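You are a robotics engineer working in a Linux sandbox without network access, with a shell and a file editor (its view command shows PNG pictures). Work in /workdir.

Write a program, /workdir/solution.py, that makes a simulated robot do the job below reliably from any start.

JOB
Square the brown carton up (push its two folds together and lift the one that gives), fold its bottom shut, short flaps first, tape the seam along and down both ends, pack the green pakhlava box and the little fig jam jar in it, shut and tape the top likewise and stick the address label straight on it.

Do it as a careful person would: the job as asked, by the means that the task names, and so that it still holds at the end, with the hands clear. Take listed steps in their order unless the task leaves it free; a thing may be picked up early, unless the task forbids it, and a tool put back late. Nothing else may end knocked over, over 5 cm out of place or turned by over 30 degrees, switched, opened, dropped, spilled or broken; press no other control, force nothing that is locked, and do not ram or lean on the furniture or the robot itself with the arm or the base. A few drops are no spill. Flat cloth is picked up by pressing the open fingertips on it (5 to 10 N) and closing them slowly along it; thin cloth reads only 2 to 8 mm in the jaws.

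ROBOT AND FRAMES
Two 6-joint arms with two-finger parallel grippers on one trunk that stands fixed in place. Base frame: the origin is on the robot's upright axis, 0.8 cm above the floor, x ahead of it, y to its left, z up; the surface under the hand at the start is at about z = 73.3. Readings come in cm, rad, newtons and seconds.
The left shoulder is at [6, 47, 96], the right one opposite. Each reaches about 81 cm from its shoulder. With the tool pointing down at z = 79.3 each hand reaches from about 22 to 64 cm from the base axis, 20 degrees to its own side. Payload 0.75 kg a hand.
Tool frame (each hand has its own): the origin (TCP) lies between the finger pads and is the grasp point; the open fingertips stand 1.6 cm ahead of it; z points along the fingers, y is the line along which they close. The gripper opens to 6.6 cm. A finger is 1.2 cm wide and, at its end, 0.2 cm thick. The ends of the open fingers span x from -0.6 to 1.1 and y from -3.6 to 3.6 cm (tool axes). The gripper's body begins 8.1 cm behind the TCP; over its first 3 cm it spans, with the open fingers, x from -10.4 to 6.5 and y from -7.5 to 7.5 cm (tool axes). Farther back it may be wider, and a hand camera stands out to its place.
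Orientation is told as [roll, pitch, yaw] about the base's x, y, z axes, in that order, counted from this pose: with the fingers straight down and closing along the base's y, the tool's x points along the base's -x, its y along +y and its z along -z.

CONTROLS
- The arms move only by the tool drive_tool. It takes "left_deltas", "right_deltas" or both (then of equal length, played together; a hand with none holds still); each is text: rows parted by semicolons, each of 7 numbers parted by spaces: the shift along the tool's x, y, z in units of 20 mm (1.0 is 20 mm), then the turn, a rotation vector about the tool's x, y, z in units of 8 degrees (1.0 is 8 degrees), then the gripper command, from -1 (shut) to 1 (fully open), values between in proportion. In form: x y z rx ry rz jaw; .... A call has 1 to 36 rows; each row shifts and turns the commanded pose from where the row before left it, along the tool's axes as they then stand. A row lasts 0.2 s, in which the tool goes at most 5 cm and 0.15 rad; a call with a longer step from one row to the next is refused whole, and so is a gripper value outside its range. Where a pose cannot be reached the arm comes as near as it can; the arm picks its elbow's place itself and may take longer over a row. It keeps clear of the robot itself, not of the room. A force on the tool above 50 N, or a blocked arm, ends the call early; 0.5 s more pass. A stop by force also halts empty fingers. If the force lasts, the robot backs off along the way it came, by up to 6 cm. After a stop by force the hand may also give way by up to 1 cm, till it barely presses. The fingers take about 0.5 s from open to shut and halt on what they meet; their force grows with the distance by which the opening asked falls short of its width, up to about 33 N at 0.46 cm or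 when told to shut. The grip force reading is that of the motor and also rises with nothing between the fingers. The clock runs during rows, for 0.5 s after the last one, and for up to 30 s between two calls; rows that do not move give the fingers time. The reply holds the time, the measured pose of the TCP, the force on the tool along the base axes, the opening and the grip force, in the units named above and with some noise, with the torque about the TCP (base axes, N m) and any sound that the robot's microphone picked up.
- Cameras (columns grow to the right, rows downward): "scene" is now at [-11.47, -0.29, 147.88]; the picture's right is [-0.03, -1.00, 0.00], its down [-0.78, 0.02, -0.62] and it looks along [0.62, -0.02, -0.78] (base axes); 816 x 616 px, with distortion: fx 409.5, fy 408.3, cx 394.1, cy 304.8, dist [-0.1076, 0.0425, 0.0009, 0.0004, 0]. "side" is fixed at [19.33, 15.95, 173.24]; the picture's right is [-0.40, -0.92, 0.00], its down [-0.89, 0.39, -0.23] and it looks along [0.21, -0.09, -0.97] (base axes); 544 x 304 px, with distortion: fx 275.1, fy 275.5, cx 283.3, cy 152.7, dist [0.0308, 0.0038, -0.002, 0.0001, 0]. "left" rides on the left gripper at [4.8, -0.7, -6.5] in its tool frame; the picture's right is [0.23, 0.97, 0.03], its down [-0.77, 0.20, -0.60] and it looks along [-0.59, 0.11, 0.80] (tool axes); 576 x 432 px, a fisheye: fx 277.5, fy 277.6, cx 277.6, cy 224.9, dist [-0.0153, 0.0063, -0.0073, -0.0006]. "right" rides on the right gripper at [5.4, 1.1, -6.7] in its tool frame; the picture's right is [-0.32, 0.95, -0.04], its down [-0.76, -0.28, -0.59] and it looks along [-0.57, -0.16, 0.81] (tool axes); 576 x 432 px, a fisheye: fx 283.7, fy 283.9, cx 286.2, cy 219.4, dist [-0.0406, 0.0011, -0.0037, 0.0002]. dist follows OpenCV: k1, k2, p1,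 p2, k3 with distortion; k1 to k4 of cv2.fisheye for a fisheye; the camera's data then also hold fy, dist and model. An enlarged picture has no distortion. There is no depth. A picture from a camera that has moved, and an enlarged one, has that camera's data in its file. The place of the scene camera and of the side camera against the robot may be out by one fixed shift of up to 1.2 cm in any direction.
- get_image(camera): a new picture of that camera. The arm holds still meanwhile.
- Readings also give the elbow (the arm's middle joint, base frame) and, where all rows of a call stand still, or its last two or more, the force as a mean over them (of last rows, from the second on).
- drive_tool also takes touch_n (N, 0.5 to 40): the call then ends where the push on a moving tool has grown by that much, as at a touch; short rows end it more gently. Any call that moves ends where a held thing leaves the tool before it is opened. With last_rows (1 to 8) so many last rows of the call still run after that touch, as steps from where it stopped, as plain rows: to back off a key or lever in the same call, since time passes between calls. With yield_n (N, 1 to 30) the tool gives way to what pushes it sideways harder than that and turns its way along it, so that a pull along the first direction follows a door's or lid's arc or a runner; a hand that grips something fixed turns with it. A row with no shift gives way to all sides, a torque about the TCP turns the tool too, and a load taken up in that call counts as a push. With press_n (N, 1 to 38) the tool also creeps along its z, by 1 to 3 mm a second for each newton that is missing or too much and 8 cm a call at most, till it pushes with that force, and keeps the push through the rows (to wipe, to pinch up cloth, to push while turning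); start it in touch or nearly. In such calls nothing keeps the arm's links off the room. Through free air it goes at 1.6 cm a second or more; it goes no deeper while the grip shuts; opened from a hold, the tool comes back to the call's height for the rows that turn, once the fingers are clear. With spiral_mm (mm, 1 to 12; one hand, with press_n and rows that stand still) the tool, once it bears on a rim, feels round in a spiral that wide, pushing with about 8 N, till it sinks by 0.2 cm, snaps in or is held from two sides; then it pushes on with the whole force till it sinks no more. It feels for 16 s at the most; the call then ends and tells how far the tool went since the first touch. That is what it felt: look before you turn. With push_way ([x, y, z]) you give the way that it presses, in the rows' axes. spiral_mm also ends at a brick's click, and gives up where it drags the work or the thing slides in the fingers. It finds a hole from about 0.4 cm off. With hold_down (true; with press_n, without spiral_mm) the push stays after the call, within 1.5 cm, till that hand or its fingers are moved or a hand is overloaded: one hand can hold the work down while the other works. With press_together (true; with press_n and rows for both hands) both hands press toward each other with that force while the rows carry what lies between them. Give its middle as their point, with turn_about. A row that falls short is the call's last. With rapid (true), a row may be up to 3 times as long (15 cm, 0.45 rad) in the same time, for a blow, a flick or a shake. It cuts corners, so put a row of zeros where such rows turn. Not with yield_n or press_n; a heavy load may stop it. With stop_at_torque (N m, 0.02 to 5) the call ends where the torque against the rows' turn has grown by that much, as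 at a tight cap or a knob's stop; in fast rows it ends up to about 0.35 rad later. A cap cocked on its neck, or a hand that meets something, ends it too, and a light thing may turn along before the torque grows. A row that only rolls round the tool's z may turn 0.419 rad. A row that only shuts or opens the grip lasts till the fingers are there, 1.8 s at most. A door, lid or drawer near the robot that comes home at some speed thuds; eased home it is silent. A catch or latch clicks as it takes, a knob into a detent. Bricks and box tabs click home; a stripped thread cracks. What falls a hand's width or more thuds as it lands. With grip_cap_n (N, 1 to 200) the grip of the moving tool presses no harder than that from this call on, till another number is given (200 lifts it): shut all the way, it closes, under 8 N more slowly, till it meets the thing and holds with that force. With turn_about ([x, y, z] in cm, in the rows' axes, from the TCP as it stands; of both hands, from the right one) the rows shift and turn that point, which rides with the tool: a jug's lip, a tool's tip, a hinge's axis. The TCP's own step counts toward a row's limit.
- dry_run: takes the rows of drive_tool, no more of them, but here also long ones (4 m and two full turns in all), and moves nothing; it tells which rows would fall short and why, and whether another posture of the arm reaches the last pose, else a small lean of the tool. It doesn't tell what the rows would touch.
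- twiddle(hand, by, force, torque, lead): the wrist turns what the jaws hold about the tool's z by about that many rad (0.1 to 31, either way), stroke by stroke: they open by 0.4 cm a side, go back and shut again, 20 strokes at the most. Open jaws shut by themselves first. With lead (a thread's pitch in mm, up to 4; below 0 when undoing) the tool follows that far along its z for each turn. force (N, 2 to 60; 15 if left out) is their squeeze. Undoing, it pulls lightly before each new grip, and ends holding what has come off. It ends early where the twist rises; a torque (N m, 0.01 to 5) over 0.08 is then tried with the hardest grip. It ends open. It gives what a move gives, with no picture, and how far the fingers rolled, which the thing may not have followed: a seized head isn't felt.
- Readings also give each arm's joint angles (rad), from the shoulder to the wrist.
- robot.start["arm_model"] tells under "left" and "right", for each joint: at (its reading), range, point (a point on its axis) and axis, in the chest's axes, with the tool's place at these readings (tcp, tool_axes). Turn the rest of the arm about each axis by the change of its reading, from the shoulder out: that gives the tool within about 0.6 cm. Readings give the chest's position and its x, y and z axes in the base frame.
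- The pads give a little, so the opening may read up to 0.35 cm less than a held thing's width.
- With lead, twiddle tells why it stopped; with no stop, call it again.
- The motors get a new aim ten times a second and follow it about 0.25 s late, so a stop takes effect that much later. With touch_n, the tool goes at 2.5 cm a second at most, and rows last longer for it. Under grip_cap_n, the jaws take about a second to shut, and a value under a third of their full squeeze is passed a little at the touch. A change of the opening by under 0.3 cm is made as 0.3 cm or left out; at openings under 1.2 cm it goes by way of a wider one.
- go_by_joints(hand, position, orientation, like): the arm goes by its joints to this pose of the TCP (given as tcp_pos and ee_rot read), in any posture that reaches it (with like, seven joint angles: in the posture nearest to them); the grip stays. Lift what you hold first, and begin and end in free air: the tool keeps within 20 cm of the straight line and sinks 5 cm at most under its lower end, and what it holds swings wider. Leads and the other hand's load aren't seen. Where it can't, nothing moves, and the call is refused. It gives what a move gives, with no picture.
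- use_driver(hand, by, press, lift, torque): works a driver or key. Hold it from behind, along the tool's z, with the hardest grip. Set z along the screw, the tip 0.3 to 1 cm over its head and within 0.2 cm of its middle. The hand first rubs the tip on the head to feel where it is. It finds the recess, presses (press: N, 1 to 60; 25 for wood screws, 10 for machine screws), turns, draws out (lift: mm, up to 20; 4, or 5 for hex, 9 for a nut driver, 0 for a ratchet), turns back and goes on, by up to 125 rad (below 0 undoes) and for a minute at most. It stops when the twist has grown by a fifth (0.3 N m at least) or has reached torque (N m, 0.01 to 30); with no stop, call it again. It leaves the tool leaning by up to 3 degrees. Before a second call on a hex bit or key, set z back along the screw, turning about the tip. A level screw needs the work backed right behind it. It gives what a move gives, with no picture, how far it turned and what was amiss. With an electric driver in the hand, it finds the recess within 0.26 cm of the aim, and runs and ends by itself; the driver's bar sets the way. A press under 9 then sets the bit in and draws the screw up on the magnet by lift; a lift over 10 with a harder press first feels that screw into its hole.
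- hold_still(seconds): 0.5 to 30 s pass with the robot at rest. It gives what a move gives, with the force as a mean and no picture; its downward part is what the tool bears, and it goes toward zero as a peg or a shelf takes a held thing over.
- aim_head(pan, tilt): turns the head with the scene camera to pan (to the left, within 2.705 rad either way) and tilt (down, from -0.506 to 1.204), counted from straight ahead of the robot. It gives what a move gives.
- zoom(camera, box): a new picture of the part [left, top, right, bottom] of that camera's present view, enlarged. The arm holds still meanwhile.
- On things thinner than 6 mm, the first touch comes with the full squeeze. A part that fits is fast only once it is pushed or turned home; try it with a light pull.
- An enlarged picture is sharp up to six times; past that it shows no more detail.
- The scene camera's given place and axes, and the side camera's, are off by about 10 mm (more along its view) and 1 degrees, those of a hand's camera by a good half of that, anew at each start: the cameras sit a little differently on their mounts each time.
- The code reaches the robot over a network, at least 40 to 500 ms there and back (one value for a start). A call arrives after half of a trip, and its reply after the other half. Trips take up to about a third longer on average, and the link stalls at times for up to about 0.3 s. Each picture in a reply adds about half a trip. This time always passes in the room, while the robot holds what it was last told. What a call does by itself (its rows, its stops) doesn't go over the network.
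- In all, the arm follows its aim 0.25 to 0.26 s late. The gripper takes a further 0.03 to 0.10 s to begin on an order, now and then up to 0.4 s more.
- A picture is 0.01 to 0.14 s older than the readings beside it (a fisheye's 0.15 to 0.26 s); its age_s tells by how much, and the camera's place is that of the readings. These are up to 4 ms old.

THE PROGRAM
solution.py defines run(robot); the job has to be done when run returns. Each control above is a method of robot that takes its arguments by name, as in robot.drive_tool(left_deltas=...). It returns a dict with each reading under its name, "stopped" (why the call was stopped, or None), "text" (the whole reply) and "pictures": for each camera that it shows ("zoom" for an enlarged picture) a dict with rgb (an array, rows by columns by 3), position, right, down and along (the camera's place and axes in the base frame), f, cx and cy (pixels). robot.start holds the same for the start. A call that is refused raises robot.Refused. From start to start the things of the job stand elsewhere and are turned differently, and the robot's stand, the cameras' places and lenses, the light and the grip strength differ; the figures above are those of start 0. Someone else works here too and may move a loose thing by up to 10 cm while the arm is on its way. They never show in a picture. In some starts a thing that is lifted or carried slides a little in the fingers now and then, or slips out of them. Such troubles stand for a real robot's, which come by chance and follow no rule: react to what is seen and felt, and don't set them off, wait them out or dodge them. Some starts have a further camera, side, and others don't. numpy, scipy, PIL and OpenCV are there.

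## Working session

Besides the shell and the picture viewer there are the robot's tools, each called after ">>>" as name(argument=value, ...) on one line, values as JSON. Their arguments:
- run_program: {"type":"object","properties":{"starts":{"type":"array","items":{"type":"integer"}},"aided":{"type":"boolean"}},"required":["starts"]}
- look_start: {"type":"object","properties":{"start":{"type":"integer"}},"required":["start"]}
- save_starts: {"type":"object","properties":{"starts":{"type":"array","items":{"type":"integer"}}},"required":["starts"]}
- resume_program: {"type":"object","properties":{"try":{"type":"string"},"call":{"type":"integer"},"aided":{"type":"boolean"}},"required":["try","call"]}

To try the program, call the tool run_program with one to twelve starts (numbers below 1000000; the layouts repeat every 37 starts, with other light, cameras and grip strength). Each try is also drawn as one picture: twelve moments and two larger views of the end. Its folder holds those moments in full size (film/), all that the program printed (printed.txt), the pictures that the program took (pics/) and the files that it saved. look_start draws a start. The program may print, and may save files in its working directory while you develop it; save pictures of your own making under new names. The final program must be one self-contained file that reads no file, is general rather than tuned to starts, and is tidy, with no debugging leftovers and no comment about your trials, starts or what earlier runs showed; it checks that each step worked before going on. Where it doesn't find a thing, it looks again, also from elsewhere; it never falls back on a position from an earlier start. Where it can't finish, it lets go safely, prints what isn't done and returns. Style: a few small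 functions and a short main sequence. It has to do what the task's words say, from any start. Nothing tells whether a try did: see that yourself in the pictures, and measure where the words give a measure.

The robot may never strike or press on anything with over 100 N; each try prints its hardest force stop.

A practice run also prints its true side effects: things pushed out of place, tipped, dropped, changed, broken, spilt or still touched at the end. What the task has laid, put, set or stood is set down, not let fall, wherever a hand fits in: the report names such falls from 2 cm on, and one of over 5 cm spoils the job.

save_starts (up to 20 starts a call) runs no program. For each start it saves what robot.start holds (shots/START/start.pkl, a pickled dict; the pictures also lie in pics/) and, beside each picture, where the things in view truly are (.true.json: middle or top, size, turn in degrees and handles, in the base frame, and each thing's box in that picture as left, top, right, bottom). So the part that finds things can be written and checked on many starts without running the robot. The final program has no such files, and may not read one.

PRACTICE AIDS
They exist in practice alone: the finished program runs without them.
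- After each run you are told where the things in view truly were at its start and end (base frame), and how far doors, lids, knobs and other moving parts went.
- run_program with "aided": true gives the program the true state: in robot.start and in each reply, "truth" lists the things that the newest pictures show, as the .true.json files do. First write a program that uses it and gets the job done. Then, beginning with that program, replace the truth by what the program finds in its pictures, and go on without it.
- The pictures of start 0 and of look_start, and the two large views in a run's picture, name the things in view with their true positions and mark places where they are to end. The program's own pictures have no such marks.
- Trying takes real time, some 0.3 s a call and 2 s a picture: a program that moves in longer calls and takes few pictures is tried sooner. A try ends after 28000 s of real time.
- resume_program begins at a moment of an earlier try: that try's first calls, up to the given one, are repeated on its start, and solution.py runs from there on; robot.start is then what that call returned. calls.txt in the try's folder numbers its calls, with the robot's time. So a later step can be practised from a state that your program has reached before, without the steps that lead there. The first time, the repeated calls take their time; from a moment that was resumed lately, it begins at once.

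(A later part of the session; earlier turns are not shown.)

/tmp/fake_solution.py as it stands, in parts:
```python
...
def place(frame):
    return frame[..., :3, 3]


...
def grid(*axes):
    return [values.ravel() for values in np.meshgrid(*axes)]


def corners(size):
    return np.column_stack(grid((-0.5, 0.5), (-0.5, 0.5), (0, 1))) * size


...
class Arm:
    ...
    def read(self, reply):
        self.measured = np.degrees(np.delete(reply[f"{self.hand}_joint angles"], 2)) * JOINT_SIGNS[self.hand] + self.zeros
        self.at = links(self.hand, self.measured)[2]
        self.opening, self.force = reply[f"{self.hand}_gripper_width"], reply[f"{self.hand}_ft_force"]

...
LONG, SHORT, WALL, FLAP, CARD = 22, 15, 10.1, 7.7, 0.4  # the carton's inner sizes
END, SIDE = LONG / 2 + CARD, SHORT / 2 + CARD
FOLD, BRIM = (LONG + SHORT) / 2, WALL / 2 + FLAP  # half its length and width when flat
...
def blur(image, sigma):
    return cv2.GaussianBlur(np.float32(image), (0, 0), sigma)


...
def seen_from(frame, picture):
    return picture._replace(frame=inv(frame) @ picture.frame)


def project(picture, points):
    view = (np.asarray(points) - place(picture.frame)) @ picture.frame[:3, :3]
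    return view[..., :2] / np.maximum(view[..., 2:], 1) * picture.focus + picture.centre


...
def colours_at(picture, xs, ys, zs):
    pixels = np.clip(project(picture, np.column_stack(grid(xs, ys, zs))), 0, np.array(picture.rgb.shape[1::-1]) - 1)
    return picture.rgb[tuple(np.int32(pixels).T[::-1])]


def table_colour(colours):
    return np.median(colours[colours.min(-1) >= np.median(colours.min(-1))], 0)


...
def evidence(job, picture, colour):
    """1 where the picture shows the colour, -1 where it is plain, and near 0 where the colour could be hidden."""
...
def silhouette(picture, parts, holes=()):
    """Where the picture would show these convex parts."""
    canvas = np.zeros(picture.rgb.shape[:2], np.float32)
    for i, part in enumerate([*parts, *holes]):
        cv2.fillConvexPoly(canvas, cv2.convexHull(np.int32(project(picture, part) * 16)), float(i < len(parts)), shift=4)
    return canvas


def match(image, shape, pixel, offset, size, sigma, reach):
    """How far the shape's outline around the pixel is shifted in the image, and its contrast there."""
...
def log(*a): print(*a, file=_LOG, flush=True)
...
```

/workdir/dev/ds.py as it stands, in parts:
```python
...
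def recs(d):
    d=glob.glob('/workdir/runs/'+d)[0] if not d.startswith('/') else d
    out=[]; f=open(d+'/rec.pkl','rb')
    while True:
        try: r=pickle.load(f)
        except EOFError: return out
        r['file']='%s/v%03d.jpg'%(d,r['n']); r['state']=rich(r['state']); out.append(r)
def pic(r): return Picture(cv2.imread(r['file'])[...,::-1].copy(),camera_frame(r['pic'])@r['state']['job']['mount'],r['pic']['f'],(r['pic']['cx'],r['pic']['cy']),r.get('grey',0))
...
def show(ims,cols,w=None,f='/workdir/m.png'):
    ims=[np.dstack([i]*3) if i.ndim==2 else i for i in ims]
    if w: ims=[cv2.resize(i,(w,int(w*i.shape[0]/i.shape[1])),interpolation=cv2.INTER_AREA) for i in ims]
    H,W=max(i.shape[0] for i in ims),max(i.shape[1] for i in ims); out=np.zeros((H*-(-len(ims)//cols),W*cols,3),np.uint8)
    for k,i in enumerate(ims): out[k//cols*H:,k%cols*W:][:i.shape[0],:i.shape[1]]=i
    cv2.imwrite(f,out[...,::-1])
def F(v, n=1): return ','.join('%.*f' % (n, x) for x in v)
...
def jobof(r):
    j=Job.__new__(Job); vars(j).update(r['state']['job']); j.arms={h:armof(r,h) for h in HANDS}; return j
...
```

```bash
cd /workdir && grep -v "roll:\|roller\| d -\?0.0,-\?0.0,-\?0.0/-\?0 \|travel:\|settle:" runs/129_start26/log.txt | cut -c1-190 | head -90; cat dev/ds.py | head -40
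```

```text
STEP btape 171 t=456
RETRY resumed
  . 172 rise:1077 l e=0.0,0.1,0.6 r1 F=1,-0,-6 w6.6
  . 175 rise:1077 r e=-0.0,-0.0,0.9 r1 F=0,2,-4 w0.0
  178 SEE carton s q1.11 38.5,-9.7,74.2/-50 d -0.1,-0.1,0.0/1 v 90 err 0.1,-0.1/-0.4 bb=51 bf=51 bl=87 br=87 wl=90 wr=90
  180 SEE gun s q1.09 75.1,-32.7,74.2/174 d 16.9,24.2,0.0/-158 v 100,100
  180 SEE gun s q0.71 78.3,-33.5,74.2/166 d 20.1,25.1,0.0/-165 v 100,100
  180 SEE gun s q-0.09 90.0,-33.4,74.2/8 d 30.3,30.8,0.0/36 v 100,100
  rooms drag_gun_nearer 1227 5.2,3.2,6.0,3.9,2.2,10.9,8.8
  . 182 grip_gun:1400 r e=0.0,0.0,0.1 r0 F=-11,-5,3 w6.6
     gun 183 ([75.6, -32.6, 77.0], 173.0, 0)
  . 184 grip:439 r e=0.3,0.0,0.0 r1 F=3,2,2 w3.2
  . 185 drag_gun_nearer:1440 r e=0.0,0.0,0.0 r0 F=6,2,1 w0.0 stopped in row 3 (right hand): the held thing left the tool; the commanded pose is now the measured one
RETRY stopped in row 3 (right hand): the held thing left the tool; the commanded pose is now the measured one
  . 186 rise:1077 l e=-0.1,0.0,1.0 r1 F=0,-1,-5 w6.6
  . 189 rise:1077 r e=0.3,0.3,1.2 r1 F=3,2,-5 w0.0
  193 SEE gun s q0.27 77.8,-29.8,74.2/166 d -2.4,-3.2,0.0/-7 v 100,100 err 1.4,2.3/-11.5 
  193 SEE gun s q0.39 79.2,-30.8,74.2/163 d -3.9,-2.4,0.0/-11 v 100,100 err 2.8,1.3/-15.4 
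  193 SEE gun s q0.59 78.5,-29.0,74.2/178 d -3.0,-4.1,0.0/4 v 100,100 err 2.1,3.1/-0.4 
  195 SEE gun s q0.80 76.3,-32.0,74.2/177 d -1.1,-0.9,0.0/3 v 100,100 err -0.1,0.1/-1.0 
  195 SEE gun s q0.60 79.0,-33.0,74.2/172 d -3.9,-0.1,0.0/-2 v 100,100 err 2.6,-0.9/-6.4 
  195 SEE gun s q0.51 75.7,-27.9,74.2/174 d -0.2,-4.9,0.0/0 v 100,100 err -0.7,4.2/-4.1 
  rooms drag_gun_nearer 1227 4.6,2.6,6.2,3.4,2.2,10.8,8.8
  . 197 grip_gun:1400 r e=-0.0,-0.0,-0.0 r0 F=-11,-4,2 w6.6
     gun 198 ([76.4, -32.1, 77.0], 178.0, 0)
  . 199 grip:439 r e=0.2,-0.1,0.1 r1 F=-5,-3,2 w3.9
  . 200 drag_gun_nearer:1440 r e=0.0,0.1,-0.1 r0 F=7,0,-0 w2.0
  . 201 drag_gun_nearer:1440 r e=0.1,0.2,-0.0 r0 F=7,-0,0 w2.0
     gun 202 ([41.0, -37.8, 77.0], -128.0, 0)
  . 203 grip:439 r e=0.1,0.2,-0.0 r0 F=-0,0,1 w5.5
  . 204 rise:1077 r e=-0.0,0.1,-0.0 r0 F=0,-1,-5 w5.5
  205 SEE gun s q1.06 40.8,-38.1,74.2/-126 d 3.9,-13.7,0.0/57 v 100,100 err -0.2,-0.3/2.1 
  205 SEE gun s q0.84 41.3,-39.0,74.2/-135 d 3.4,-12.8,0.0/48 v 100,100 err 0.3,-1.2/-6.7 
  205 SEE gun s q0.77 36.8,-37.3,74.2/-131 d 8.0,-14.2,0.0/52 v 100,100 err -4.2,0.5/-3.3 
  . 209 grip_gun:1400 r e=-0.0,0.1,0.1 r0 F=1,1,4 w5.5
     gun 210 ([41.0, -37.8, 77.0], -128.0, 0)
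  . 211 grip:439 r e=-0.1,-0.0,-0.0 r0 F=0,0,3 w2.2
  213 SEE carton s q1.20 38.2,-9.9,74.2/-48 d -0.0,-0.3,0.0/2 v 90 err -0.2,-0.3/1.6 bb=51 bf=51 bl=87 br=87 wl=90 wr=90
  215 SEE carton s q1.18 38.4,-9.7,74.2/-50 d 0.0,0.3,0.0/-2 v 90 err 0.1,-0.1/-0.3 bb=51 bf=51 bl=87 br=87 wl=90 wr=90
  gun: grip -3.2,-1.8,1.0 dip 73 true -0.2,0.1,-0.1
  gun: grip -3.0,-1.8,0.9 dip 73 true -0.1,0.0,-0.2
  . 220 lay_tape:1527 l e=-0.2,0.5,-0.2 r2 F=-3,2,29 w6.4
  . 225 lay_tape:1534 l e=-0.2,0.6,-0.6 r1 F=-13,17,21 w5.2
  . 234 lay_tape:1546 l e=-0.1,0.0,-0.1 r0 F=9,-6,-1 w5.0
  . 236 set_down:1477 r e=-0.0,0.0,0.0 r0 F=1,0,2 w2.2
  . 237 grip:439 r e=-0.0,0.0,-0.1 r0 F=2,1,2 w5.0
  . 238 rise:1077 r e=-0.2,0.0,-0.0 r0 F=3,0,-5 w5.0
  239 SEE gun s q0.81 48.8,-46.1,74.2/-29 d 0.2,-0.0,0.0/1 v 100,100 err 0.1,0.1/1.3 
  241 SEE carton s q1.19 38.3,-10.1,74.2/-53 d 0.2,-0.4,0.0/-2 v 90 err 0.0,-0.1/0.3 bb=90 bf=90 bl=90 br=90 wl=89 wr=89
  TAPE -10 0.24 6,-11,-70 True
  TAPE 10 0.22 3,-15,-77 True
  TAPE -11 0.24 18,12,12 True
  TAPE -11 0.26 21,15,16 True
  TAPE 11 -0.19 -26,-34,-51 False
RETRY the tape does not run down both ends
  . 245 rise:1077 l e=-0.1,0.1,-0.1 r0 F=0,1,-5 w5.0
  . 246 rise:1077 r e=-0.1,0.2,-0.1 r0 F=0,1,-5 w6.6
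  247 SEE carton s q1.17 38.3,-10.1,74.2/-53 d -0.0,0.1,0.0/-0 v 90 err 0.0,-0.1/0.1 bb=90 bf=90 bl=90 br=90 wl=89 wr=89
  248 SEE gun s q1.21 48.8,-46.1,74.2/-29 d -0.0,-0.1,0.0/-0 v 100,100 err 0.1,0.1/0.9 
  248 SEE gun s q0.66 32.8,-42.1,74.2/149 d -15.9,-4.2,0.0/178 v 100,100 err -15.9,4.1/-0.8 
  248 SEE gun s q1.01 47.7,-50.0,74.2/-30 d 0.9,-4.0,0.0/-1 v 100,100 err -1.0,-3.8/0.3 
  251 SEE gun s q0.77 48.7,-46.0,74.2/-29 d -0.1,0.0,0.0/0 v 100,100 err -0.0,0.2/0.9 
  . 252 grip_gun:1400 r e=-0.0,-0.0,0.1 r0 F=-5,0,4 w5.7
     gun 253 ([48.7, -46.2, 77.0], -30.0, 0)
  . 254 grip:439 r e=0.2,0.0,0.1 r1 F=-2,0,4 w2.2
  gun: grip -3.1,-1.8,1.0 dip 71 true 0.2,0.1,-0.3
  gun: grip -3.5,-1.8,1.1 dip 71 true -0.2,-0.0,-0.2
  . 263 lay_tape:1527 l e=-0.5,0.7,-0.2 r2 F=-4,5,30 w6.6
  . 268 lay_tape:1534 l e=-0.0,0.8,-0.6 r1 F=-12,17,22 w5.2
  . 276 lay_tape:1546 l e=0.0,0.3,-0.0 r0 F=8,-6,-2 w5.0
  . 278 set_down:1477 r e=0.1,0.2,0.0 r1 F=0,1,2 w2.2
  . 279 grip:439 r e=0.1,0.2,-0.1 r1 F=1,-0,2 w5.0
  . 280 rise:1077 r e=-0.0,0.2,-0.1 r0 F=2,0,-5 w5.0
  281 SEE gun s q0.76 49.1,-46.0,74.2/-29 d 0.4,0.2,0.0/1 v 100,100 err 0.1,0.1/1.0 
  283 SEE carton s q1.18 38.0,-9.8,74.2/-54 d -0.4,-0.1,0.0/-2 v 90 err -0.1,-0.0/0.6 bb=90 bf=90 bl=90 br=90 wl=89 wr=89
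  TAPE -10 0.24 7,-11,-70 True
  TAPE 10 0.23 4,-15,-78 True
  TAPE -11 0.25 20,14,17 True
  TAPE -11 0.26 22,17,21 True
  TAPE 11 -0.04 -20,-37,-73 False
RETRY the tape does not run down both ends
  . 287 rise:1077 l e=0.0,0.3,-0.1 r0 F=0,-0,-5 w5.0
  . 288 rise:1077 r e=-0.1,0.2,-0.1 r0 F=1,2,-5 w6.5
  290 SEE gun s q1.19 49.1,-46.0,74.2/-29 d 0.1,-0.0,0.0/-0 v 100,100 err 0.1,0.1/0.9 
  290 SEE gun s q0.61 32.5,-41.6,74.2/149 d -16.7,-4.2,0.0/178 v 100,100 err -16.5,4.5/-1.4 
  290 SEE gun s q0.98 47.9,-49.8,74.2/-29 d 0.8,-3.9,0.0/-1 v 100,100 err -1.1,-3.7/0.5 
  291 SEE gun s q1.20 49.0,-46.0,74.2/-29 d -0.1,-0.0,0.0/-0 v 100,100 err 0.0,0.1/0.8 
  293 SEE gun s q0.79 49.1,-46.0,74.2/-29 d 0.0,0.1,0.0/0 v 100,100 err 0.1,0.1/1.0 
  . 294 grip_gun:1400 r e=-0.1,0.2,-0.1 r0 F=-5,-1,3 w5.5
     gun 295 ([49.0, -46.1, 77.0], -30.0, 0)
"""dataset helpers"""
import glob,pickle,sys,os
exec(''.join(open(f).read() for f in sorted(glob.glob('/workdir/src/[a-y]_*.py'))))
np.set_printoptions(precision=2,suppress=True,linewidth=200)
def rich(v):
    if isinstance(v, tuple) and len(v) == 2 and isinstance(v[0], str): return Load(*rich(v[1]))
    if isinstance(v, tuple) and len(v) == 3 and isinstance(v[0], str): return Block(*v[1:])
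    if isinstance(v, dict): return {k: rich(x) for k, x in v.items()}
    if isinstance(v, list): return [rich(x) for x in v]
    return v
def recs(d):
    d=glob.glob('/workdir/runs/'+d)[0] if not d.startswith('/') else d
    out=[]; f=open(d+'/rec.pkl','rb')
    while True:
        try: r=pickle.load(f)
        except EOFError: return out
        r['file']='%s/v%03d.jpg'%(d,r['n']); r['state']=rich(r['state']); out.append(r)
def pic(r): return Picture(cv2.imread(r['file'])[...,::-1].copy(),camera_frame(r['pic'])@r['state']['job']['mount'],r['pic']['f'],(r['pic']['cx'],r['pic']['cy']),r.get('grey',0))
def rectify(c,frame,w,h,res):
    i,j=np.meshgrid(np.arange(int(w*res)),np.arange(int(h*res)))
    uv=project(c,carried(frame,np.stack([i/res-w/2,h/2-j/res,0*i],-1))).astype(np.float32)
    return cv2.remap(np.ascontiguousarray(c.rgb),uv[...,0],uv[...,1],cv2.INTER_CUBIC)
def show(ims,cols,w=None,f='/workdir/m.png'):
    ims=[np.dstack([i]*3) if i.ndim==2 else i for i in ims]
    if w: ims=[cv2.resize(i,(w,int(w*i.shape[0]/i.shape[1])),interpolation=cv2.INTER_AREA) for i in ims]
    H,W=max(i.shape[0] for i in ims),max(i.shape[1] for i in ims); out=np.zeros((H*-(-len(ims)//cols),W*cols,3),np.uint8)
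    for k,i in enumerate(ims): out[k//cols*H:,k%cols*W:][:i.shape[0],:i.shape[1]]=i
    cv2.imwrite(f,out[...,::-1])
def F(v, n=1): return ','.join('%.*f' % (n, x) for x in v)
def FF(T): return F(place(T)) + '/%.0f' % yaw_of(T)
def armof(r,h):
    a=Arm.__new__(Arm); vars(a).update(r['state']['arms'][h]); return a
def jobof(r):
    j=Job.__new__(Job); vars(j).update(r['state']['job']); j.arms={h:armof(r,h) for h in HANDS}; return j
def true_state(r):
    """frame, angle, flaps of the carton in a record"""
    T=r['truth']; J=r['state']['job']; c=T[CARTON]; st=J['stance']; yaw=wrap(c['yaw']+70,180)-70
    th=([t['now'] for n,t in T.items() if n.endswith(('left wall','right wall'))]+[180-t['now'] for n,t in T.items() if n.endswith('back wall')]+[88])[0]
    fl=J['flaps'].copy()
    for e,en,order in((0,'bottom',('left','right','back','front')),(1,'top',('left','right','front','back'))):
```

```bash
cd /workdir && grep "TAPE 11\|RETRY\|DONE\|FAILED" runs/129_start26/log.txt runs/128_start26/log.txt | cut -c1-150; python3 - <<'EOF'
exec(open('dev/ds.py').read())
R=recs('129_start26')
ims=[pic(r).rgb for r in R if r['n'] in (183,198,202)]+[pic(r).rgb for r in R if r['kind']=='tape' and r['cam']=='right']
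print([r['n'] for r in R if r['kind']=='tape' and r['cam']=='right'])
show(ims,3,600)
EOF
```

```text
runs/129_start26/log.txt:RETRY resumed
runs/129_start26/log.txt:RETRY stopped in row 3 (right hand): the held thing left the tool; the commanded pose is now the measured one
runs/129_start26/log.txt:  TAPE 11 -0.19 -26,-34,-51 False
runs/129_start26/log.txt:RETRY the tape does not run down both ends
runs/129_start26/log.txt:  TAPE 11 -0.04 -20,-37,-73 False
runs/129_start26/log.txt:RETRY the tape does not run down both ends
runs/129_start26/log.txt:RETRY a pose was out of reach
runs/129_start26/log.txt:FAILED btape Trouble(Trouble('resumed')) [('attempt', 1717)]
runs/128_start26/log.txt:RETRY it found no way there; nothing moved
runs/128_start26/log.txt:  TAPE 11 -0.12 -23,-35,-61 False
runs/128_start26/log.txt:RETRY the tape does not run down both ends
runs/128_start26/log.txt:  TAPE 11 0.23 7,-8,-43 True
runs/128_start26/log.txt:  TAPE 11 0.24 9,-6,-39 True
runs/128_start26/log.txt:RETRY stopped in row 16 (left hand): the held thing left the tool; the commanded pose is now the measured one
runs/128_start26/log.txt:RETRY something slipped out of the fingers
runs/128_start26/log.txt:  TAPE 11 0.29 12,-5,-37 True
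runs/128_start26/log.txt:  TAPE 11 0.26 11,-4,-33 True
runs/128_start26/log.txt:DONE 477 t=1233
[244, 244, 286, 286]
```

View /workdir/m.png

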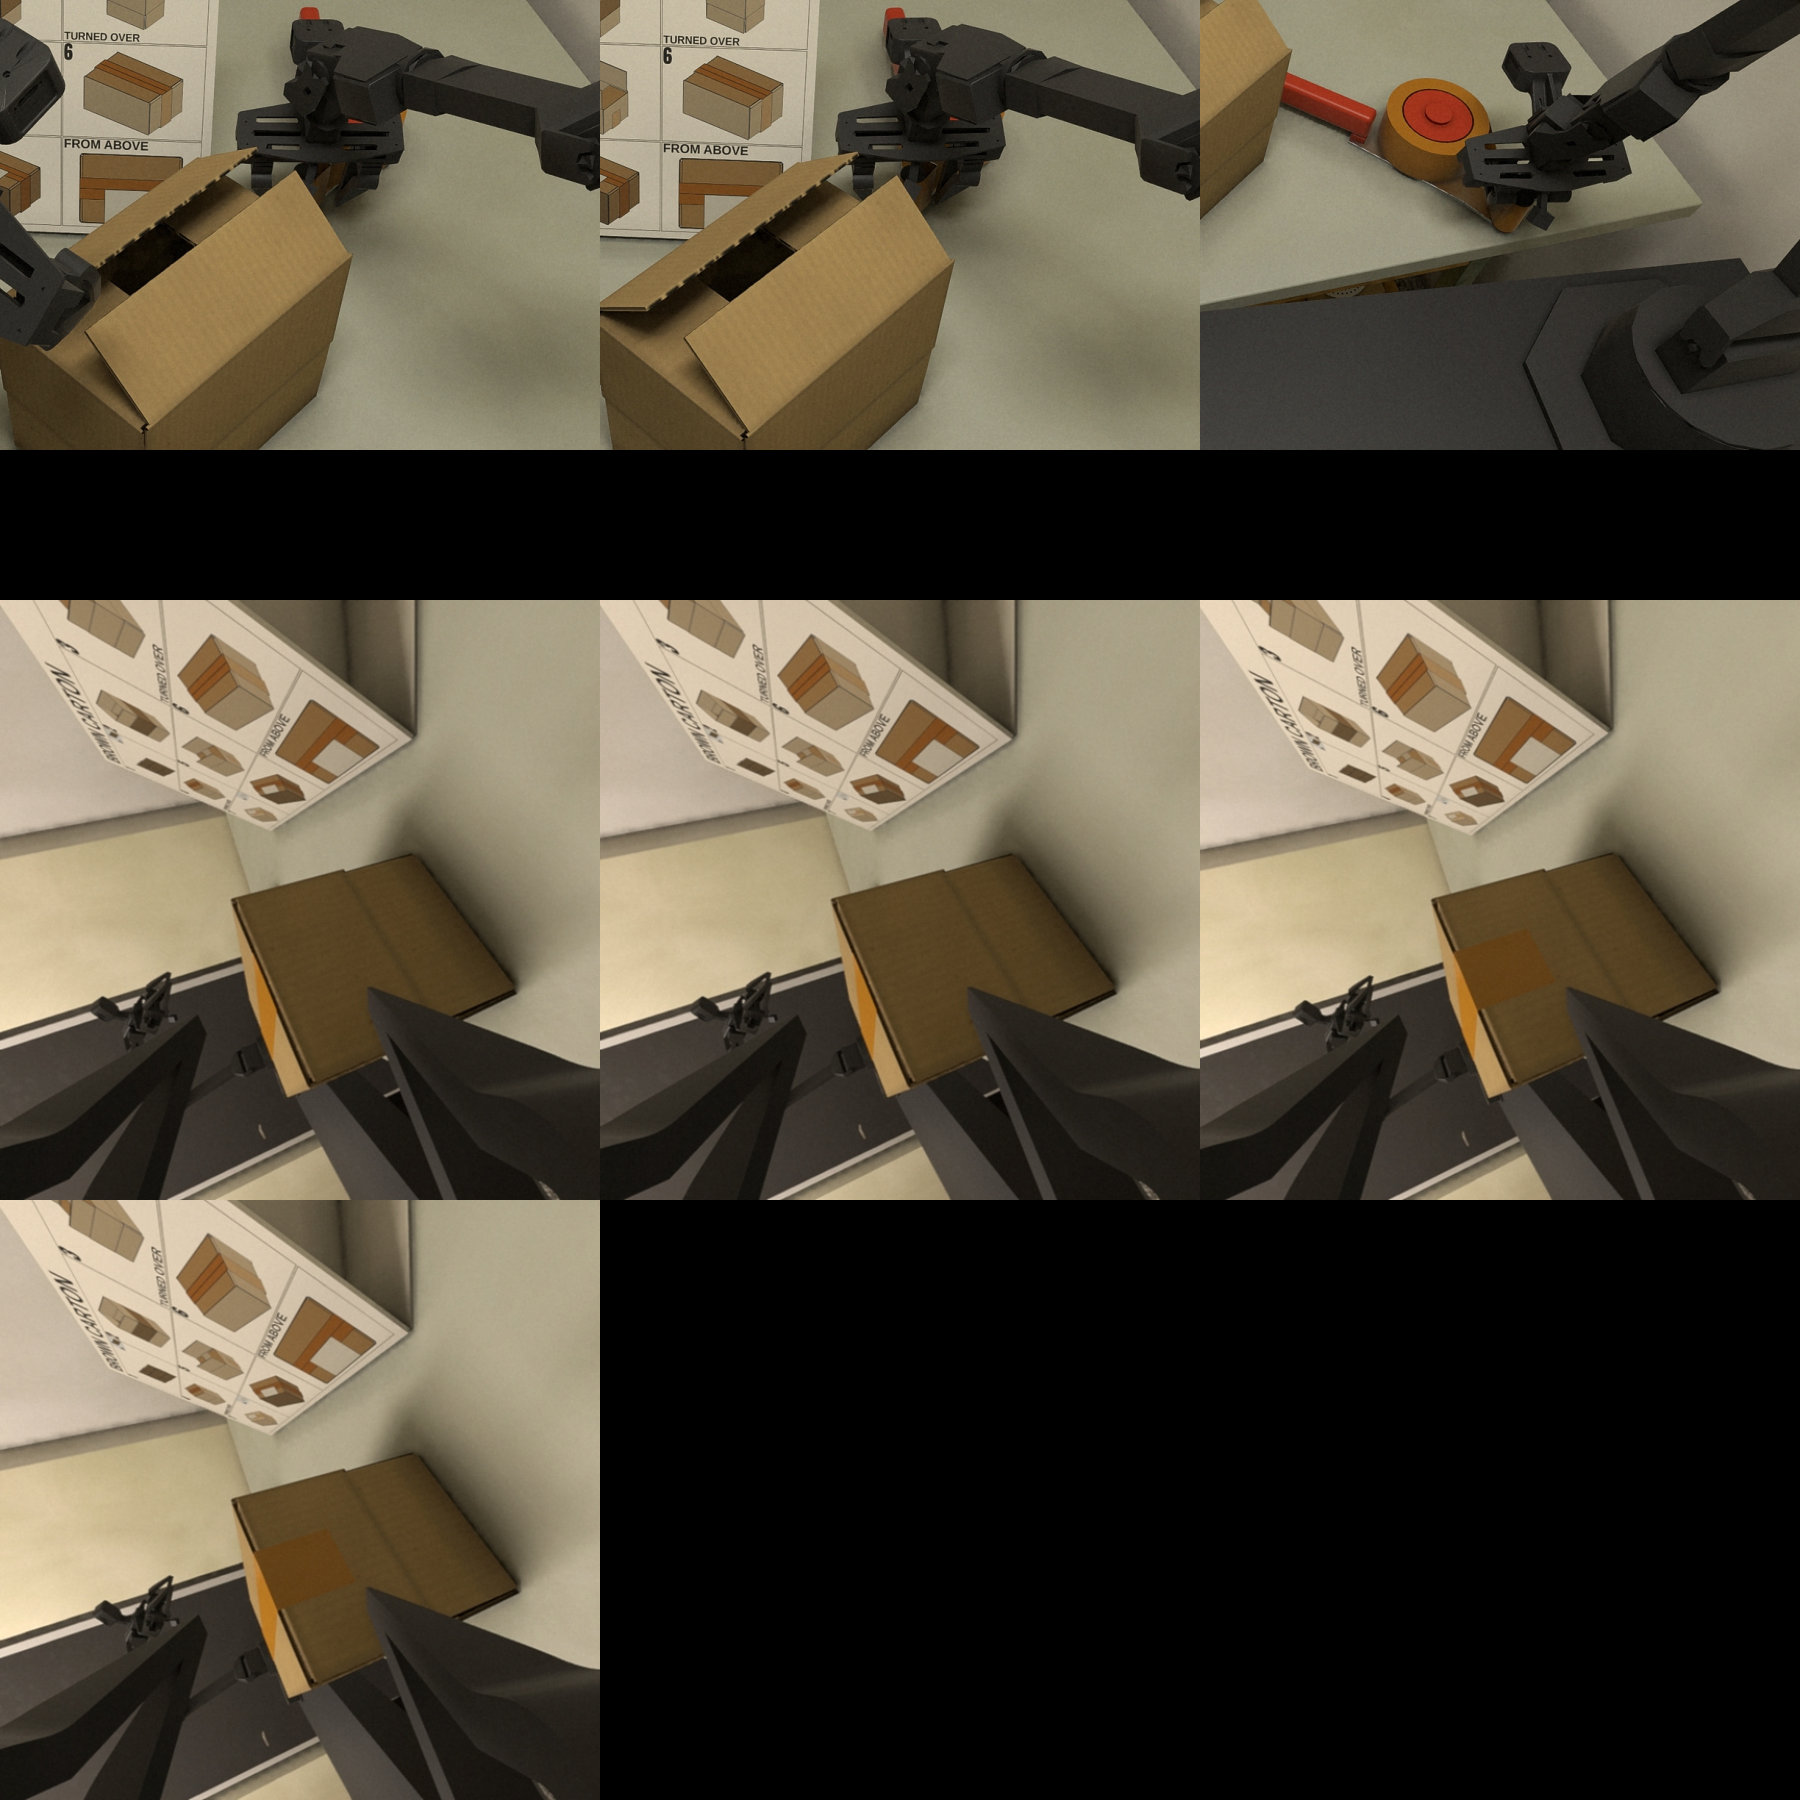

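```bash
cd /workdir && sed -n '/\. 220 lay_tape/,/\. 226/p;/\. 263 lay_tape/,/\. 268/p' runs/129_start26/log.txt | head -24| cut -c1-170; sed -n '/\. 296 /,$p' runs/129_start26/log.txt | cut -c1-250 | tail -32; python3 - <<'EOF'
exec(open('dev/ds.py').read())
ims=[]
for run in ('129_start26','128_start26'):
  seen=set()
  for r in recs(run):
    if r['kind']=='tape' and r['cam']=='right':
        if r['n'] not in seen: seen.add(r['n']); continue
        J=jobof(r); p=pic(r)._replace(frame=r['frame']); p=seen_from(J.rim,p); im=p.rgb.copy()
        for y in (-4.8,0,4.8):
            for z in (-1.5,-3):
                for q in project(p,np.column_stack(grid(END,y+np.linspace(-.8,.8,3),(z-.3,z+.3)))): cv2.circle(im,tuple(np.int32(q)),2,(0,255,255),-1)
        for q in project(p,np.column_stack(grid(END,(-SIDE,SIDE),(0,-WALL)))): cv2.circle(im,tuple(np.int32(q)),4,(255,0,0),-1)
        c=np.int32(project(p,[END,0,-3])); ims.append(im[c[1]-220:c[1]+220,max(c[0]-200,0):c[0]+200]); print(run,r['n'])
show(ims,5)
EOF
```

```text
  . 220 lay_tape:1527 l e=-0.2,0.5,-0.2 r2 F=-3,2,29 w6.4
  . 221 roll:1514 l e=-0.2,0.5,-0.3 r2 F=-5,4,29 w6.4 r e=-0.1,0.1,-0.2 r0 F=14,-0,-4 w2.2
    roller 12.3,0.8,-4.2 q 24,0,119,-55,-19,51
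  . 222 roll:1514 l e=-0.3,0.5,-0.3 r2 F=-9,8,29 w6.4 r e=-0.7,1.2,0.1 r3 F=6,-2,-10 w2.4
    roller 10.3,1.1,-1.0 q 26,-3,116,-69,-17,68
  . 223 roll:1514 l e=-0.3,0.5,-0.3 r2 F=-4,2,27 w6.4 r e=-1.0,1.1,-0.1 r4 F=6,1,4 w2.2 heard: rip
    roller 7.5,0.7,1.4 q 34,-6,114,-83,-6,82
  . 224 roll:1514 l e=-0.1,0.6,-0.2 r2 F=-4,0,27 w6.4 r e=-0.3,0.5,0.1 r2 F=0,-6,4 w2.2 heard: rip, rip
    roller 2.7,1.1,1.4 q 53,-5,113,-94,17,85
  . 225 lay_tape:1534 l e=-0.2,0.6,-0.6 r1 F=-13,17,21 w5.2
  . 227 roll:1514 l e=-0.2,0.5,-0.6 r1 F=-12,15,20 w5.2 r e=-0.9,0.7,-1.0 r4 F=1,-9,2 w2.4 heard: rip, rip, rip, rip
    roller -9.8,0.1,-0.5 q 88,24,89,-91,59,58
  . 229 roll:1514 l e=-0.2,0.3,-0.5 r1 F=-3,5,19 w5.2 r e=1.0,-0.4,-0.5 r2 F=-2,19,-10 w2.2 heard: rip, rip
    roller -12.1,0.7,-1.4 q 93,43,71,-92,70,43
  . 230 roll:1514 l e=-0.1,0.3,-0.6 r2 F=-1,4,18 w5.2 r e=0.8,-0.5,-0.0 r3 F=-5,18,-6 w2.2 heard: rip
    roller -11.7,0.6,-3.2 q 92,43,73,-94,70,47
  . 231 roll:1514 l e=-0.1,0.3,-0.6 r2 F=-5,5,17 w5.2 r e=0.8,-0.6,-0.6 r3 F=-1,15,-7 w2.2
    roller -11.5,0.5,-4.0 q 88,28,86,-90,60,64
  . 232 roll:1514 l e=-0.1,0.3,-0.6 r2 F=-1,2,18 w5.2 r e=0.7,-0.6,-0.3 r3 F=-2,16,-6 w2.3 heard: snap
    roller -11.4,0.5,-3.7 q 85,23,91,-90,55,70
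  . 233 roll:1514 l e=-0.1,0.2,-0.5 r1 F=0,4,20 w5.2 r e=-0.0,0.2,-0.6 r1 F=3,10,-2 w2.3
    roller -0.6,0.7,7.5 q 63,-4,100,-68,30,54
  . 234 lay_tape:1546 l e=-0.1,0.0,-0.1 r0 F=9,-6,-1 w5.0
  . 235 travel:409 r e=-0.2,-0.0,-0.1 r0 F=1,1,-1 w2.2
  298 SEE carton s q1.18 38.0,-9.8,74.2/-54 d -0.0,-0.0,0.0/0 v 90 err -0.1,-0.0/0.7 bb=90 bf=90 bl=90 br=90 wl=89 wr=89
  . 299 travel:409 l e=-0.1,0.2,0.1 r0 F=-4,9,-1 w6.3 r e=-0.0,0.3,-0.0 r1 F=3,0,-8 w2.2
  300 SEE carton s q1.10 37.9,-9.8,74.2/-55 d -0.0,0.0,0.0/-0 v 90 err -0.1,0.0/0.5 bb=90 bf=90 bl=90 br=90 wl=89 wr=89
  gun: grip -3.1,-1.8,1.0 dip 71 true 0.0,-0.0,-0.0
  . 302 travel:409 l e=-0.1,-0.0,0.2 r0 F=2,-4,2 w6.3 r e=0.0,0.2,0.0 r2 F=4,1,-9 w2.2
  gun: grip -3.4,-1.8,1.0 dip 72 true -0.3,-0.0,-0.2
  . 304 travel:409 l e=-0.1,-0.0,0.2 r0 F=2,-4,2 w6.3 r e=0.1,0.2,0.1 r2 F=8,4,-4 w2.2
  . 305 lay_tape:1527 l e=-0.3,0.9,-0.3 r2 F=-4,7,29 w6.4
  . 306 roll:1514 l e=-0.2,0.9,-0.3 r2 F=-8,9,30 w6.4 r e=0.2,0.1,-0.2 r2 F=12,1,-7 w2.2 heard: rip
    roller 12.6,0.8,-4.3 q 25,-4,124,-40,-17,38
  . 307 roll:1514 l e=-0.3,0.9,-0.3 r2 F=-10,13,30 w6.4 r e=-0.4,1.3,0.1 r4 F=6,-4,-10 w2.4 heard: rip
    roller 10.6,1.0,-1.0 q 27,-7,121,-56,-14,57
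  . 308 roll:1514 l e=-0.2,0.9,-0.3 r2 F=-4,6,27 w6.4 r e=-0.9,1.1,-0.3 r5 F=4,4,6 w2.2 heard: rip, rip
    roller 7.7,0.1,1.2 q 35,-11,119,-58,-3,59
  . 309 roll:1514 l e=0.0,0.0,0.0 r0 F=-5,5,27 w6.4 r e=0.0,0.0,0.0 r0 F=2,0,4 w2.2 right hand out of reach, approached as far as the arm can: row 1 (row 1: the arm can't take that pose from this posture; short by 0.5 cm and 0.035 rad)
    roller 7.6,0.1,1.1 q 35,-11,119,-54,-3,54
RETRY a pose was out of reach
  . 310 rise:1077 l e=0.1,-0.3,0.1 r2 F=1,-1,-6 w6.6
  . 311 settle:431 l e=0.0,0.2,-0.6 r1 F=-2,4,-0 w6.6
  . 312 settle:434 l e=-0.1,-0.0,-0.1 r0 F=1,-1,-6 w6.6
  . 313 rise:1077 r e=0.0,0.0,0.0 r0 F=8,5,-3 w2.2 right hand out of reach, approached as far as the arm can: row 2 (row 2: the arm can't take that pose from this posture; short by 1.7 cm and 0.017 rad)
FAILED btape Trouble(Trouble('resumed')) [('attempt', 1717)]
  . 314 travel:409 l e=0.0,0.1,-0.1 r0 F=6,-4,2 w6.6
  . 315 settle:431 l e=-0.2,0.2,-0.6 r1 F=-3,2,-1 w6.6
  . 316 settle:434 l e=-0.2,0.2,-0.7 r1 F=1,-1,-5 w6.6
  . 317 travel:409 r e=-0.2,-0.6,-0.3 r1 F=-8,-0,-3 w2.2 heard: snap
  . 318 settle:431 r e=-0.5,-0.2,-0.5 r1 F=-2,-1,-1 w2.2
  . 319 settle:434 r e=0.0,-0.1,-0.1 r0 F=-8,-0,-4 w2.2
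  . 320 set_down:1477 r e=-0.0,-0.1,0.0 r0 F=-2,-1,2 w2.2
  . 321 grip:439 r e=-0.0,-0.1,-0.0 r0 F=0,0,3 w5.0
  . 322 rise:1077 r e=-0.0,0.0,-0.1 r0 F=3,-1,-4 w5.0
  . 323 travel:409 r e=0.1,-0.0,0.1 r0 F=0,-0,-3 w5.0
129_start26 244
129_start26 286
128_start26 220
128_start26 262
128_start26 454
```

View /workdir/m.png

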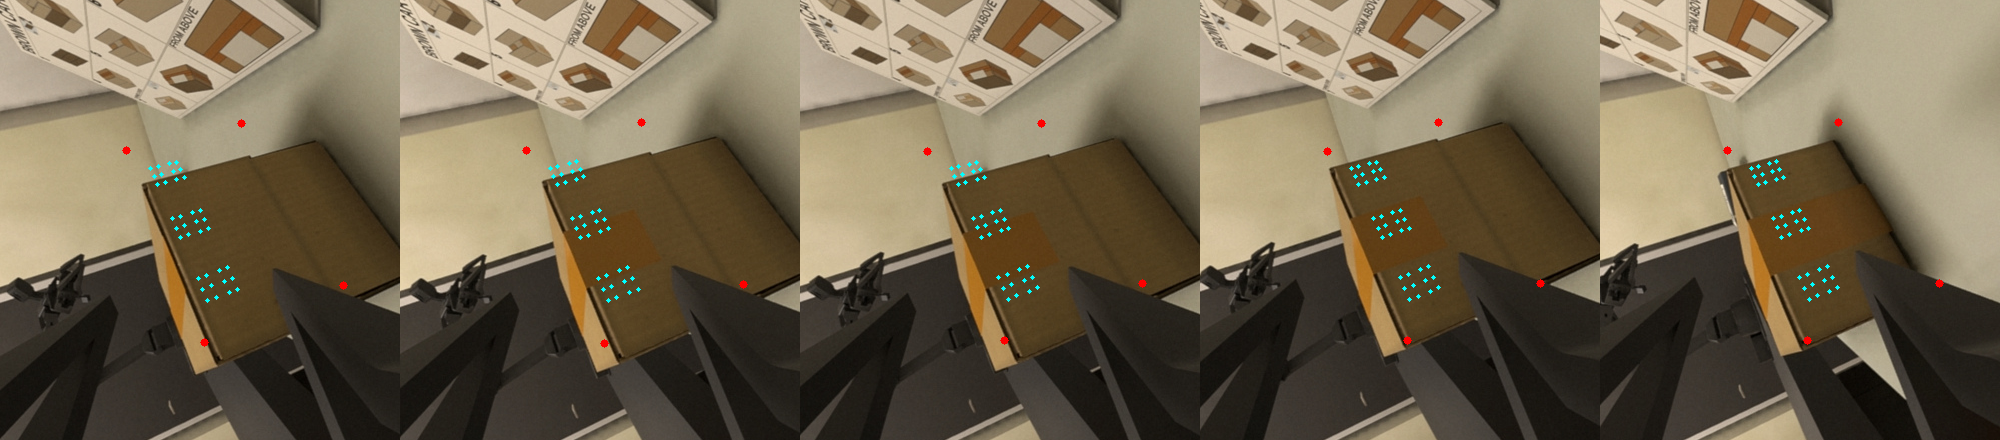

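```bash
cd /workdir && cat > /tmp/t1.py <<'EOF'
exec(open('dev/ds.py').read())
def score(p,x,z):
    c=[np.log(np.median(colours_at(p,x,y+np.linspace(-.8,.8,9),(z-.3,z,z+.3)),0)+4.) for y in (-4.8,0,4.8)]; return (c[1]-(c[0]+c[2])/2)@(2,-1,0)
rows=[]
for d in sorted(glob.glob('/workdir/runs/12[23589]_start*')):
  seen=set()
  for r in recs(d):
    if r['kind']=='tape' and r['cam']=='right':
        J=jobof(r); p=seen_from(J.rim,pic(r)._replace(frame=r['frame']))
        if place(p.frame)[Z]>30: continue
        p=p._replace(rgb=blur(p.rgb,1)); p=p._replace(grey=table_colour(p.rgb))
        wall=silhouette(p,[corners((0,2*SIDE,-2*BRIM))+(END,0,0)])
        dark=-np.log(np.clip(p.rgb/p.grey,0.45,1))[...,0]
        off,c=match(dark,wall,project(p,(END,3,-2)),0,201,3,70)
        q=p._replace(centre=p.centre+off)
        im=np.uint8(p.rgb).copy()
        for y in (-4.8,0,4.8):
            for z in (-1.5,-3): cv2.circle(im,tuple(np.int32(project(q,(END,y,z)))),3,(0,255,255),-1)
        for k in project(q,np.column_stack(grid(END,(-SIDE,SIDE),(0,-WALL)))): cv2.circle(im,tuple(np.int32(k)),4,(255,0,0),-1)
        m=np.int32(project(q,[END,0,-3]))
        rows.append((d[-12:],r['n'],off,c,[score(p,END,z) for z in (-1.5,-3)],[score(q,END,z) for z in (-1.5,-3)],cv2.getRectSubPix(im,(220,280),m.tolist())))
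O=np.array([r[2] for r in rows]); print(len(rows),O.mean(0),O.std(0),O.min(0),O.max(0)); print(np.percentile([r[3] for r in rows],[0,5,50,100]))
print('old',np.sort([min(r[4]) for r in rows])[:14]); print('new',np.sort([min(r[5]) for r in rows])[:14])
sel=sorted(rows,key=lambda r:min(r[5]))[:8]+sorted(rows,key=lambda r:r[3])[:4]+sorted(rows,key=lambda r:-norm(r[2]-O.mean(0)))[:6]
for r in sel: print(r[0],r[1],r[2],'%.2f'%r[3],F(r[4],2),F(r[5],2))
show([r[6] for r in sel],6)
EOF
python3 /tmp/t1.py; python3 - <<'EOF'
import glob,re,collections
out=collections.defaultdict(list)
for f in sorted(glob.glob('/workdir/runs/12[2358]_start*/log.txt')):
    qs=[]
    for l in open(f):
        if l.startswith('  work'): w=re.sub(r',7\d\.\d','',l.split()[1])
        if l.startswith('STEP'): st=l.split()[1]
        if 'gun: grip' in l: dip=int(l.split('dip')[1].split()[0])
        if l.startswith('    roller'): qs.append(int(l.split()[3].split(',')[4]))
        if 'set_down' in l and qs: out[w,st].append('%d:%d'%(dip,min(qs,key=abs))); qs=[]
for k in sorted(out): print(k,' '.join(sorted(out[k])))
EOF
```

```text
75 [-0.75 11.68] [ 9.59 10.32] [-25 -36] [18 32]
[0.36 0.38 0.49 0.62]
old [-0.19 -0.1  -0.03  0.14  0.18  0.18  0.19  0.19  0.2   0.2   0.2   0.2   0.2   0.2 ]
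new [-0.    0.    0.18  0.18  0.19  0.19  0.19  0.2   0.2   0.2   0.2   0.2   0.2   0.21]
/128_start33 373 [-25 -30] 0.45 0.29,0.26 0.40,-0.00
/129_start26 244 [14 32] 0.62 -0.19,-0.19 0.00,0.02
/128_start29 429 [-9 18] 0.50 0.18,0.19 0.18,0.19
/125_start96 209 [5 9] 0.57 0.18,0.24 0.18,0.21
123_start164 394 [-17  11] 0.36 0.21,0.20 0.21,0.19
123_start151 207 [-3  5] 0.50 0.19,0.20 0.19,0.20
/125_start85 408 [-18 -36] 0.43 0.23,0.23 0.39,0.19
/125_start82 388 [8 8] 0.41 0.23,0.20 0.21,0.20
123_start164 394 [-17  11] 0.36 0.21,0.20 0.21,0.19
/128_start33 195 [-2  7] 0.37 0.25,0.27 0.26,0.25
122_start164 449 [-17  10] 0.37 0.21,0.21 0.20,0.21
123_start164 217 [2 8] 0.38 0.22,0.22 0.22,0.20
/125_start85 408 [-18 -36] 0.43 0.23,0.23 0.39,0.19
/128_start33 373 [-25 -30] 0.45 0.29,0.26 0.40,-0.00
123_start150 225 [-25   5] 0.49 0.23,0.22 0.23,0.22
/129_start26 244 [14 32] 0.62 -0.19,-0.19 0.00,0.02
/129_start26 286 [15 30] 0.60 -0.02,-0.03 0.22,0.23
/128_start26 220 [13 31] 0.60 -0.10,-0.07 0.24,0.24
('38.5,-10.0/-53', 'btape') 68:10 72:11 73:-5 74:9
('38.5,-10.0/-53', 'ttape') 72:-13 73:-15 74:-17
('38.5,-12.0/-56', 'btape') 75:-7
('38.5,-12.0/-56', 'ttape') 74:-18
('40.0,-10.0/-53', 'btape') 39:49 40:49 64:17 71:8
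('40.0,-10.0/-53', 'ttape') 40:32 40:32 64:-5 72:-14
('40.0,-12.0/-56', 'btape') 40:47 62:18 64:16 68:11 68:11
('40.0,-12.0/-56', 'ttape') 39:33 52:13 61:7 63:-5 64:6 66:-3 69:-7
('40.0,-14.0/-56', 'btape') 19:79 39:42 41:40 74:-10 74:-8 74:-9 75:-6 75:-6
('40.0,-14.0/-56', 'ttape') 40:29 73:-17 74:-18 74:-18 75:-19
('40.0,-14.0/-59', 'btape') 73:8
('40.0,-14.0/-59', 'ttape') 75:-17
('43.0,-14.0/-59', 'btape') 38:48 41:42 41:43 41:43 49:30 57:18 58:25 67:13 70:10 70:8 71:-6 73:-3 73:-8 74:-10 74:-5 74:-6 74:-8 74:-9 75:-10 75:-6
('43.0,-14.0/-59', 'ttape') 38:34 38:34 38:36 40:29 41:27 42:30 59:10 65:0 68:-4 70:-12 71:-14 71:-17 72:-14 72:-15 73:-14 73:-19 74:-17 74:-18 74:-18 74:-19 74:-20
```

View /workdir/m.png

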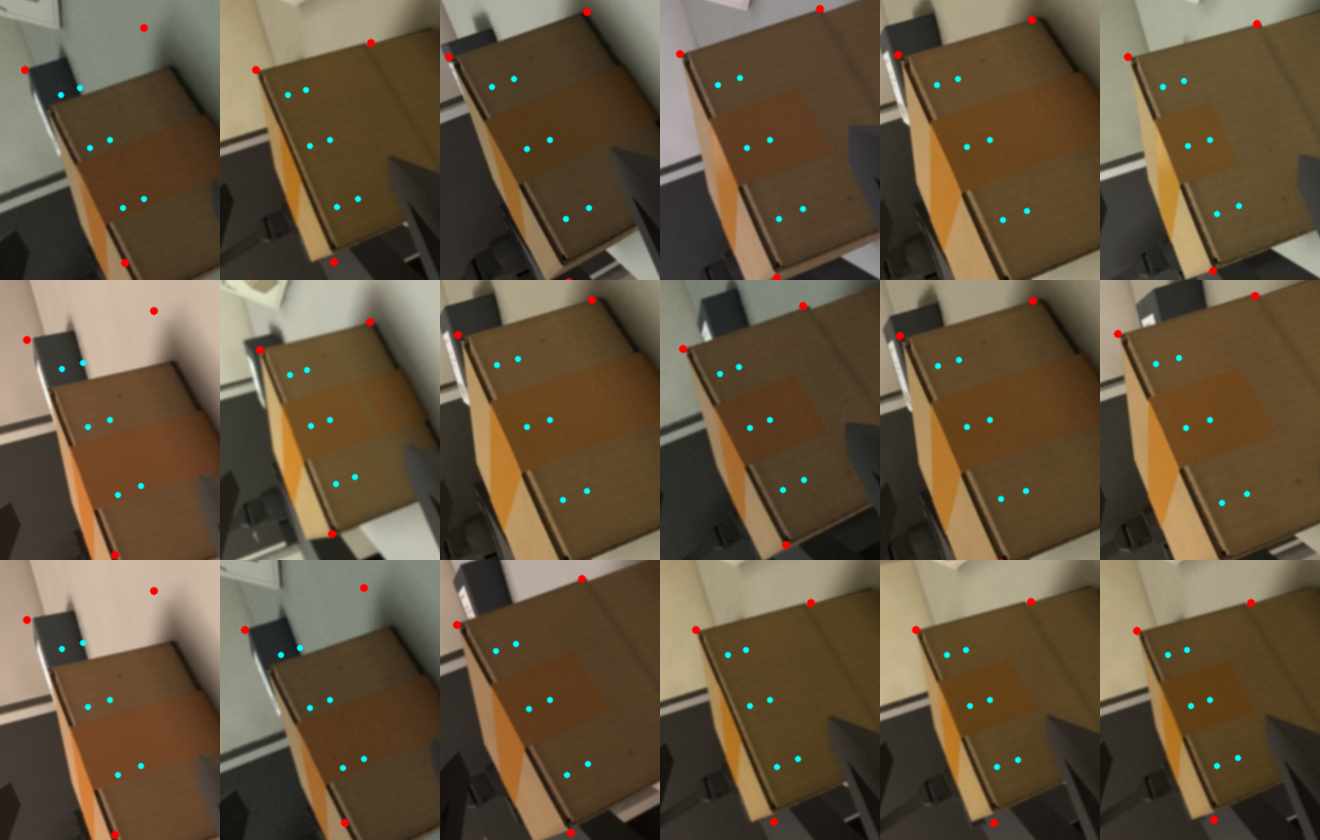

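```bash
cd /workdir && python3 - <<'EOF'
s=open('/tmp/t1.py').read()
s=s.replace("wall=silhouette(p,[corners((0,2*SIDE,-2*BRIM))+(END,0,0)])","wall=silhouette(p,[corners((2*END,2*SIDE,-2*BRIM))])")
s=s.replace("dark=-np.log(np.clip(p.rgb/p.grey,0.45,1))[...,0]","dark=evidence(J,p._replace(frame=r['frame']),((20,0.17,-2),(85,3,-0.4)))")
open('/tmp/t2.py','w').write(s)
open('/tmp/t3.py','w').write(s.replace("((20,0.17,-2),(85,3,-0.4))","WARM").replace("show([","0 and show(["))
EOF
python3 /tmp/t3.py | head -4; python3 /tmp/t2.py
```

```text
75 [ 2.12 12.88] [7.43 7.16] [-21  -6] [18 32]
[0.98 1.1  1.42 1.82]
old [-0.19 -0.1  -0.03  0.14  0.18  0.18  0.19  0.19  0.2   0.2   0.2   0.2   0.2   0.2 ]
new [0.   0.18 0.18 0.19 0.19 0.19 0.2  0.2  0.2  0.2  0.21 0.21 0.21 0.21]
75 [ 2.92 12.47] [9.07 7.16] [-22  -6] [21 32]
[0.85 0.91 1.09 1.39]
old [-0.19 -0.1  -0.03  0.14  0.18  0.18  0.19  0.19  0.2   0.2   0.2   0.2   0.2   0.2 ]
new [0.01 0.18 0.18 0.19 0.19 0.19 0.2  0.2  0.2  0.2  0.2  0.21 0.21 0.21]
/129_start26 244 [16 32] 1.33 -0.19,-0.19 0.01,0.02
123_start151 207 [0 5] 1.39 0.19,0.20 0.18,0.21
/128_start29 429 [-4 17] 1.00 0.18,0.19 0.18,0.19
/125_start96 209 [7 9] 1.37 0.18,0.24 0.19,0.21
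123_start164 394 [-10  10] 1.00 0.21,0.20 0.21,0.19
122_start164 449 [-10  10] 1.05 0.21,0.21 0.19,0.20
123_start164 217 [6 7] 0.97 0.22,0.22 0.21,0.20
/125_start82 388 [15  7] 0.98 0.23,0.20 0.20,0.21
123_start156 260 [15 19] 0.85 0.23,0.23 0.23,0.21
125_start156 208 [14 19] 0.89 0.24,0.23 0.22,0.22
122_start134 485 [21  9] 0.90 0.25,0.23 0.21,0.21
123_start134 608 [21 12] 0.90 0.23,0.24 0.23,0.24
123_start150 225 [-22   4] 0.93 0.23,0.22 0.23,0.23
/129_start26 244 [16 32] 1.33 -0.19,-0.19 0.01,0.02
122_start150 229 [-18   5] 0.96 0.23,0.23 0.22,0.23
/128_start26 220 [15 31] 1.32 -0.10,-0.07 0.23,0.24
/129_start26 286 [16 30] 1.32 -0.02,-0.03 0.21,0.23
122_start155 382 [-7 -6] 1.06 0.24,0.24 0.24,0.25
```

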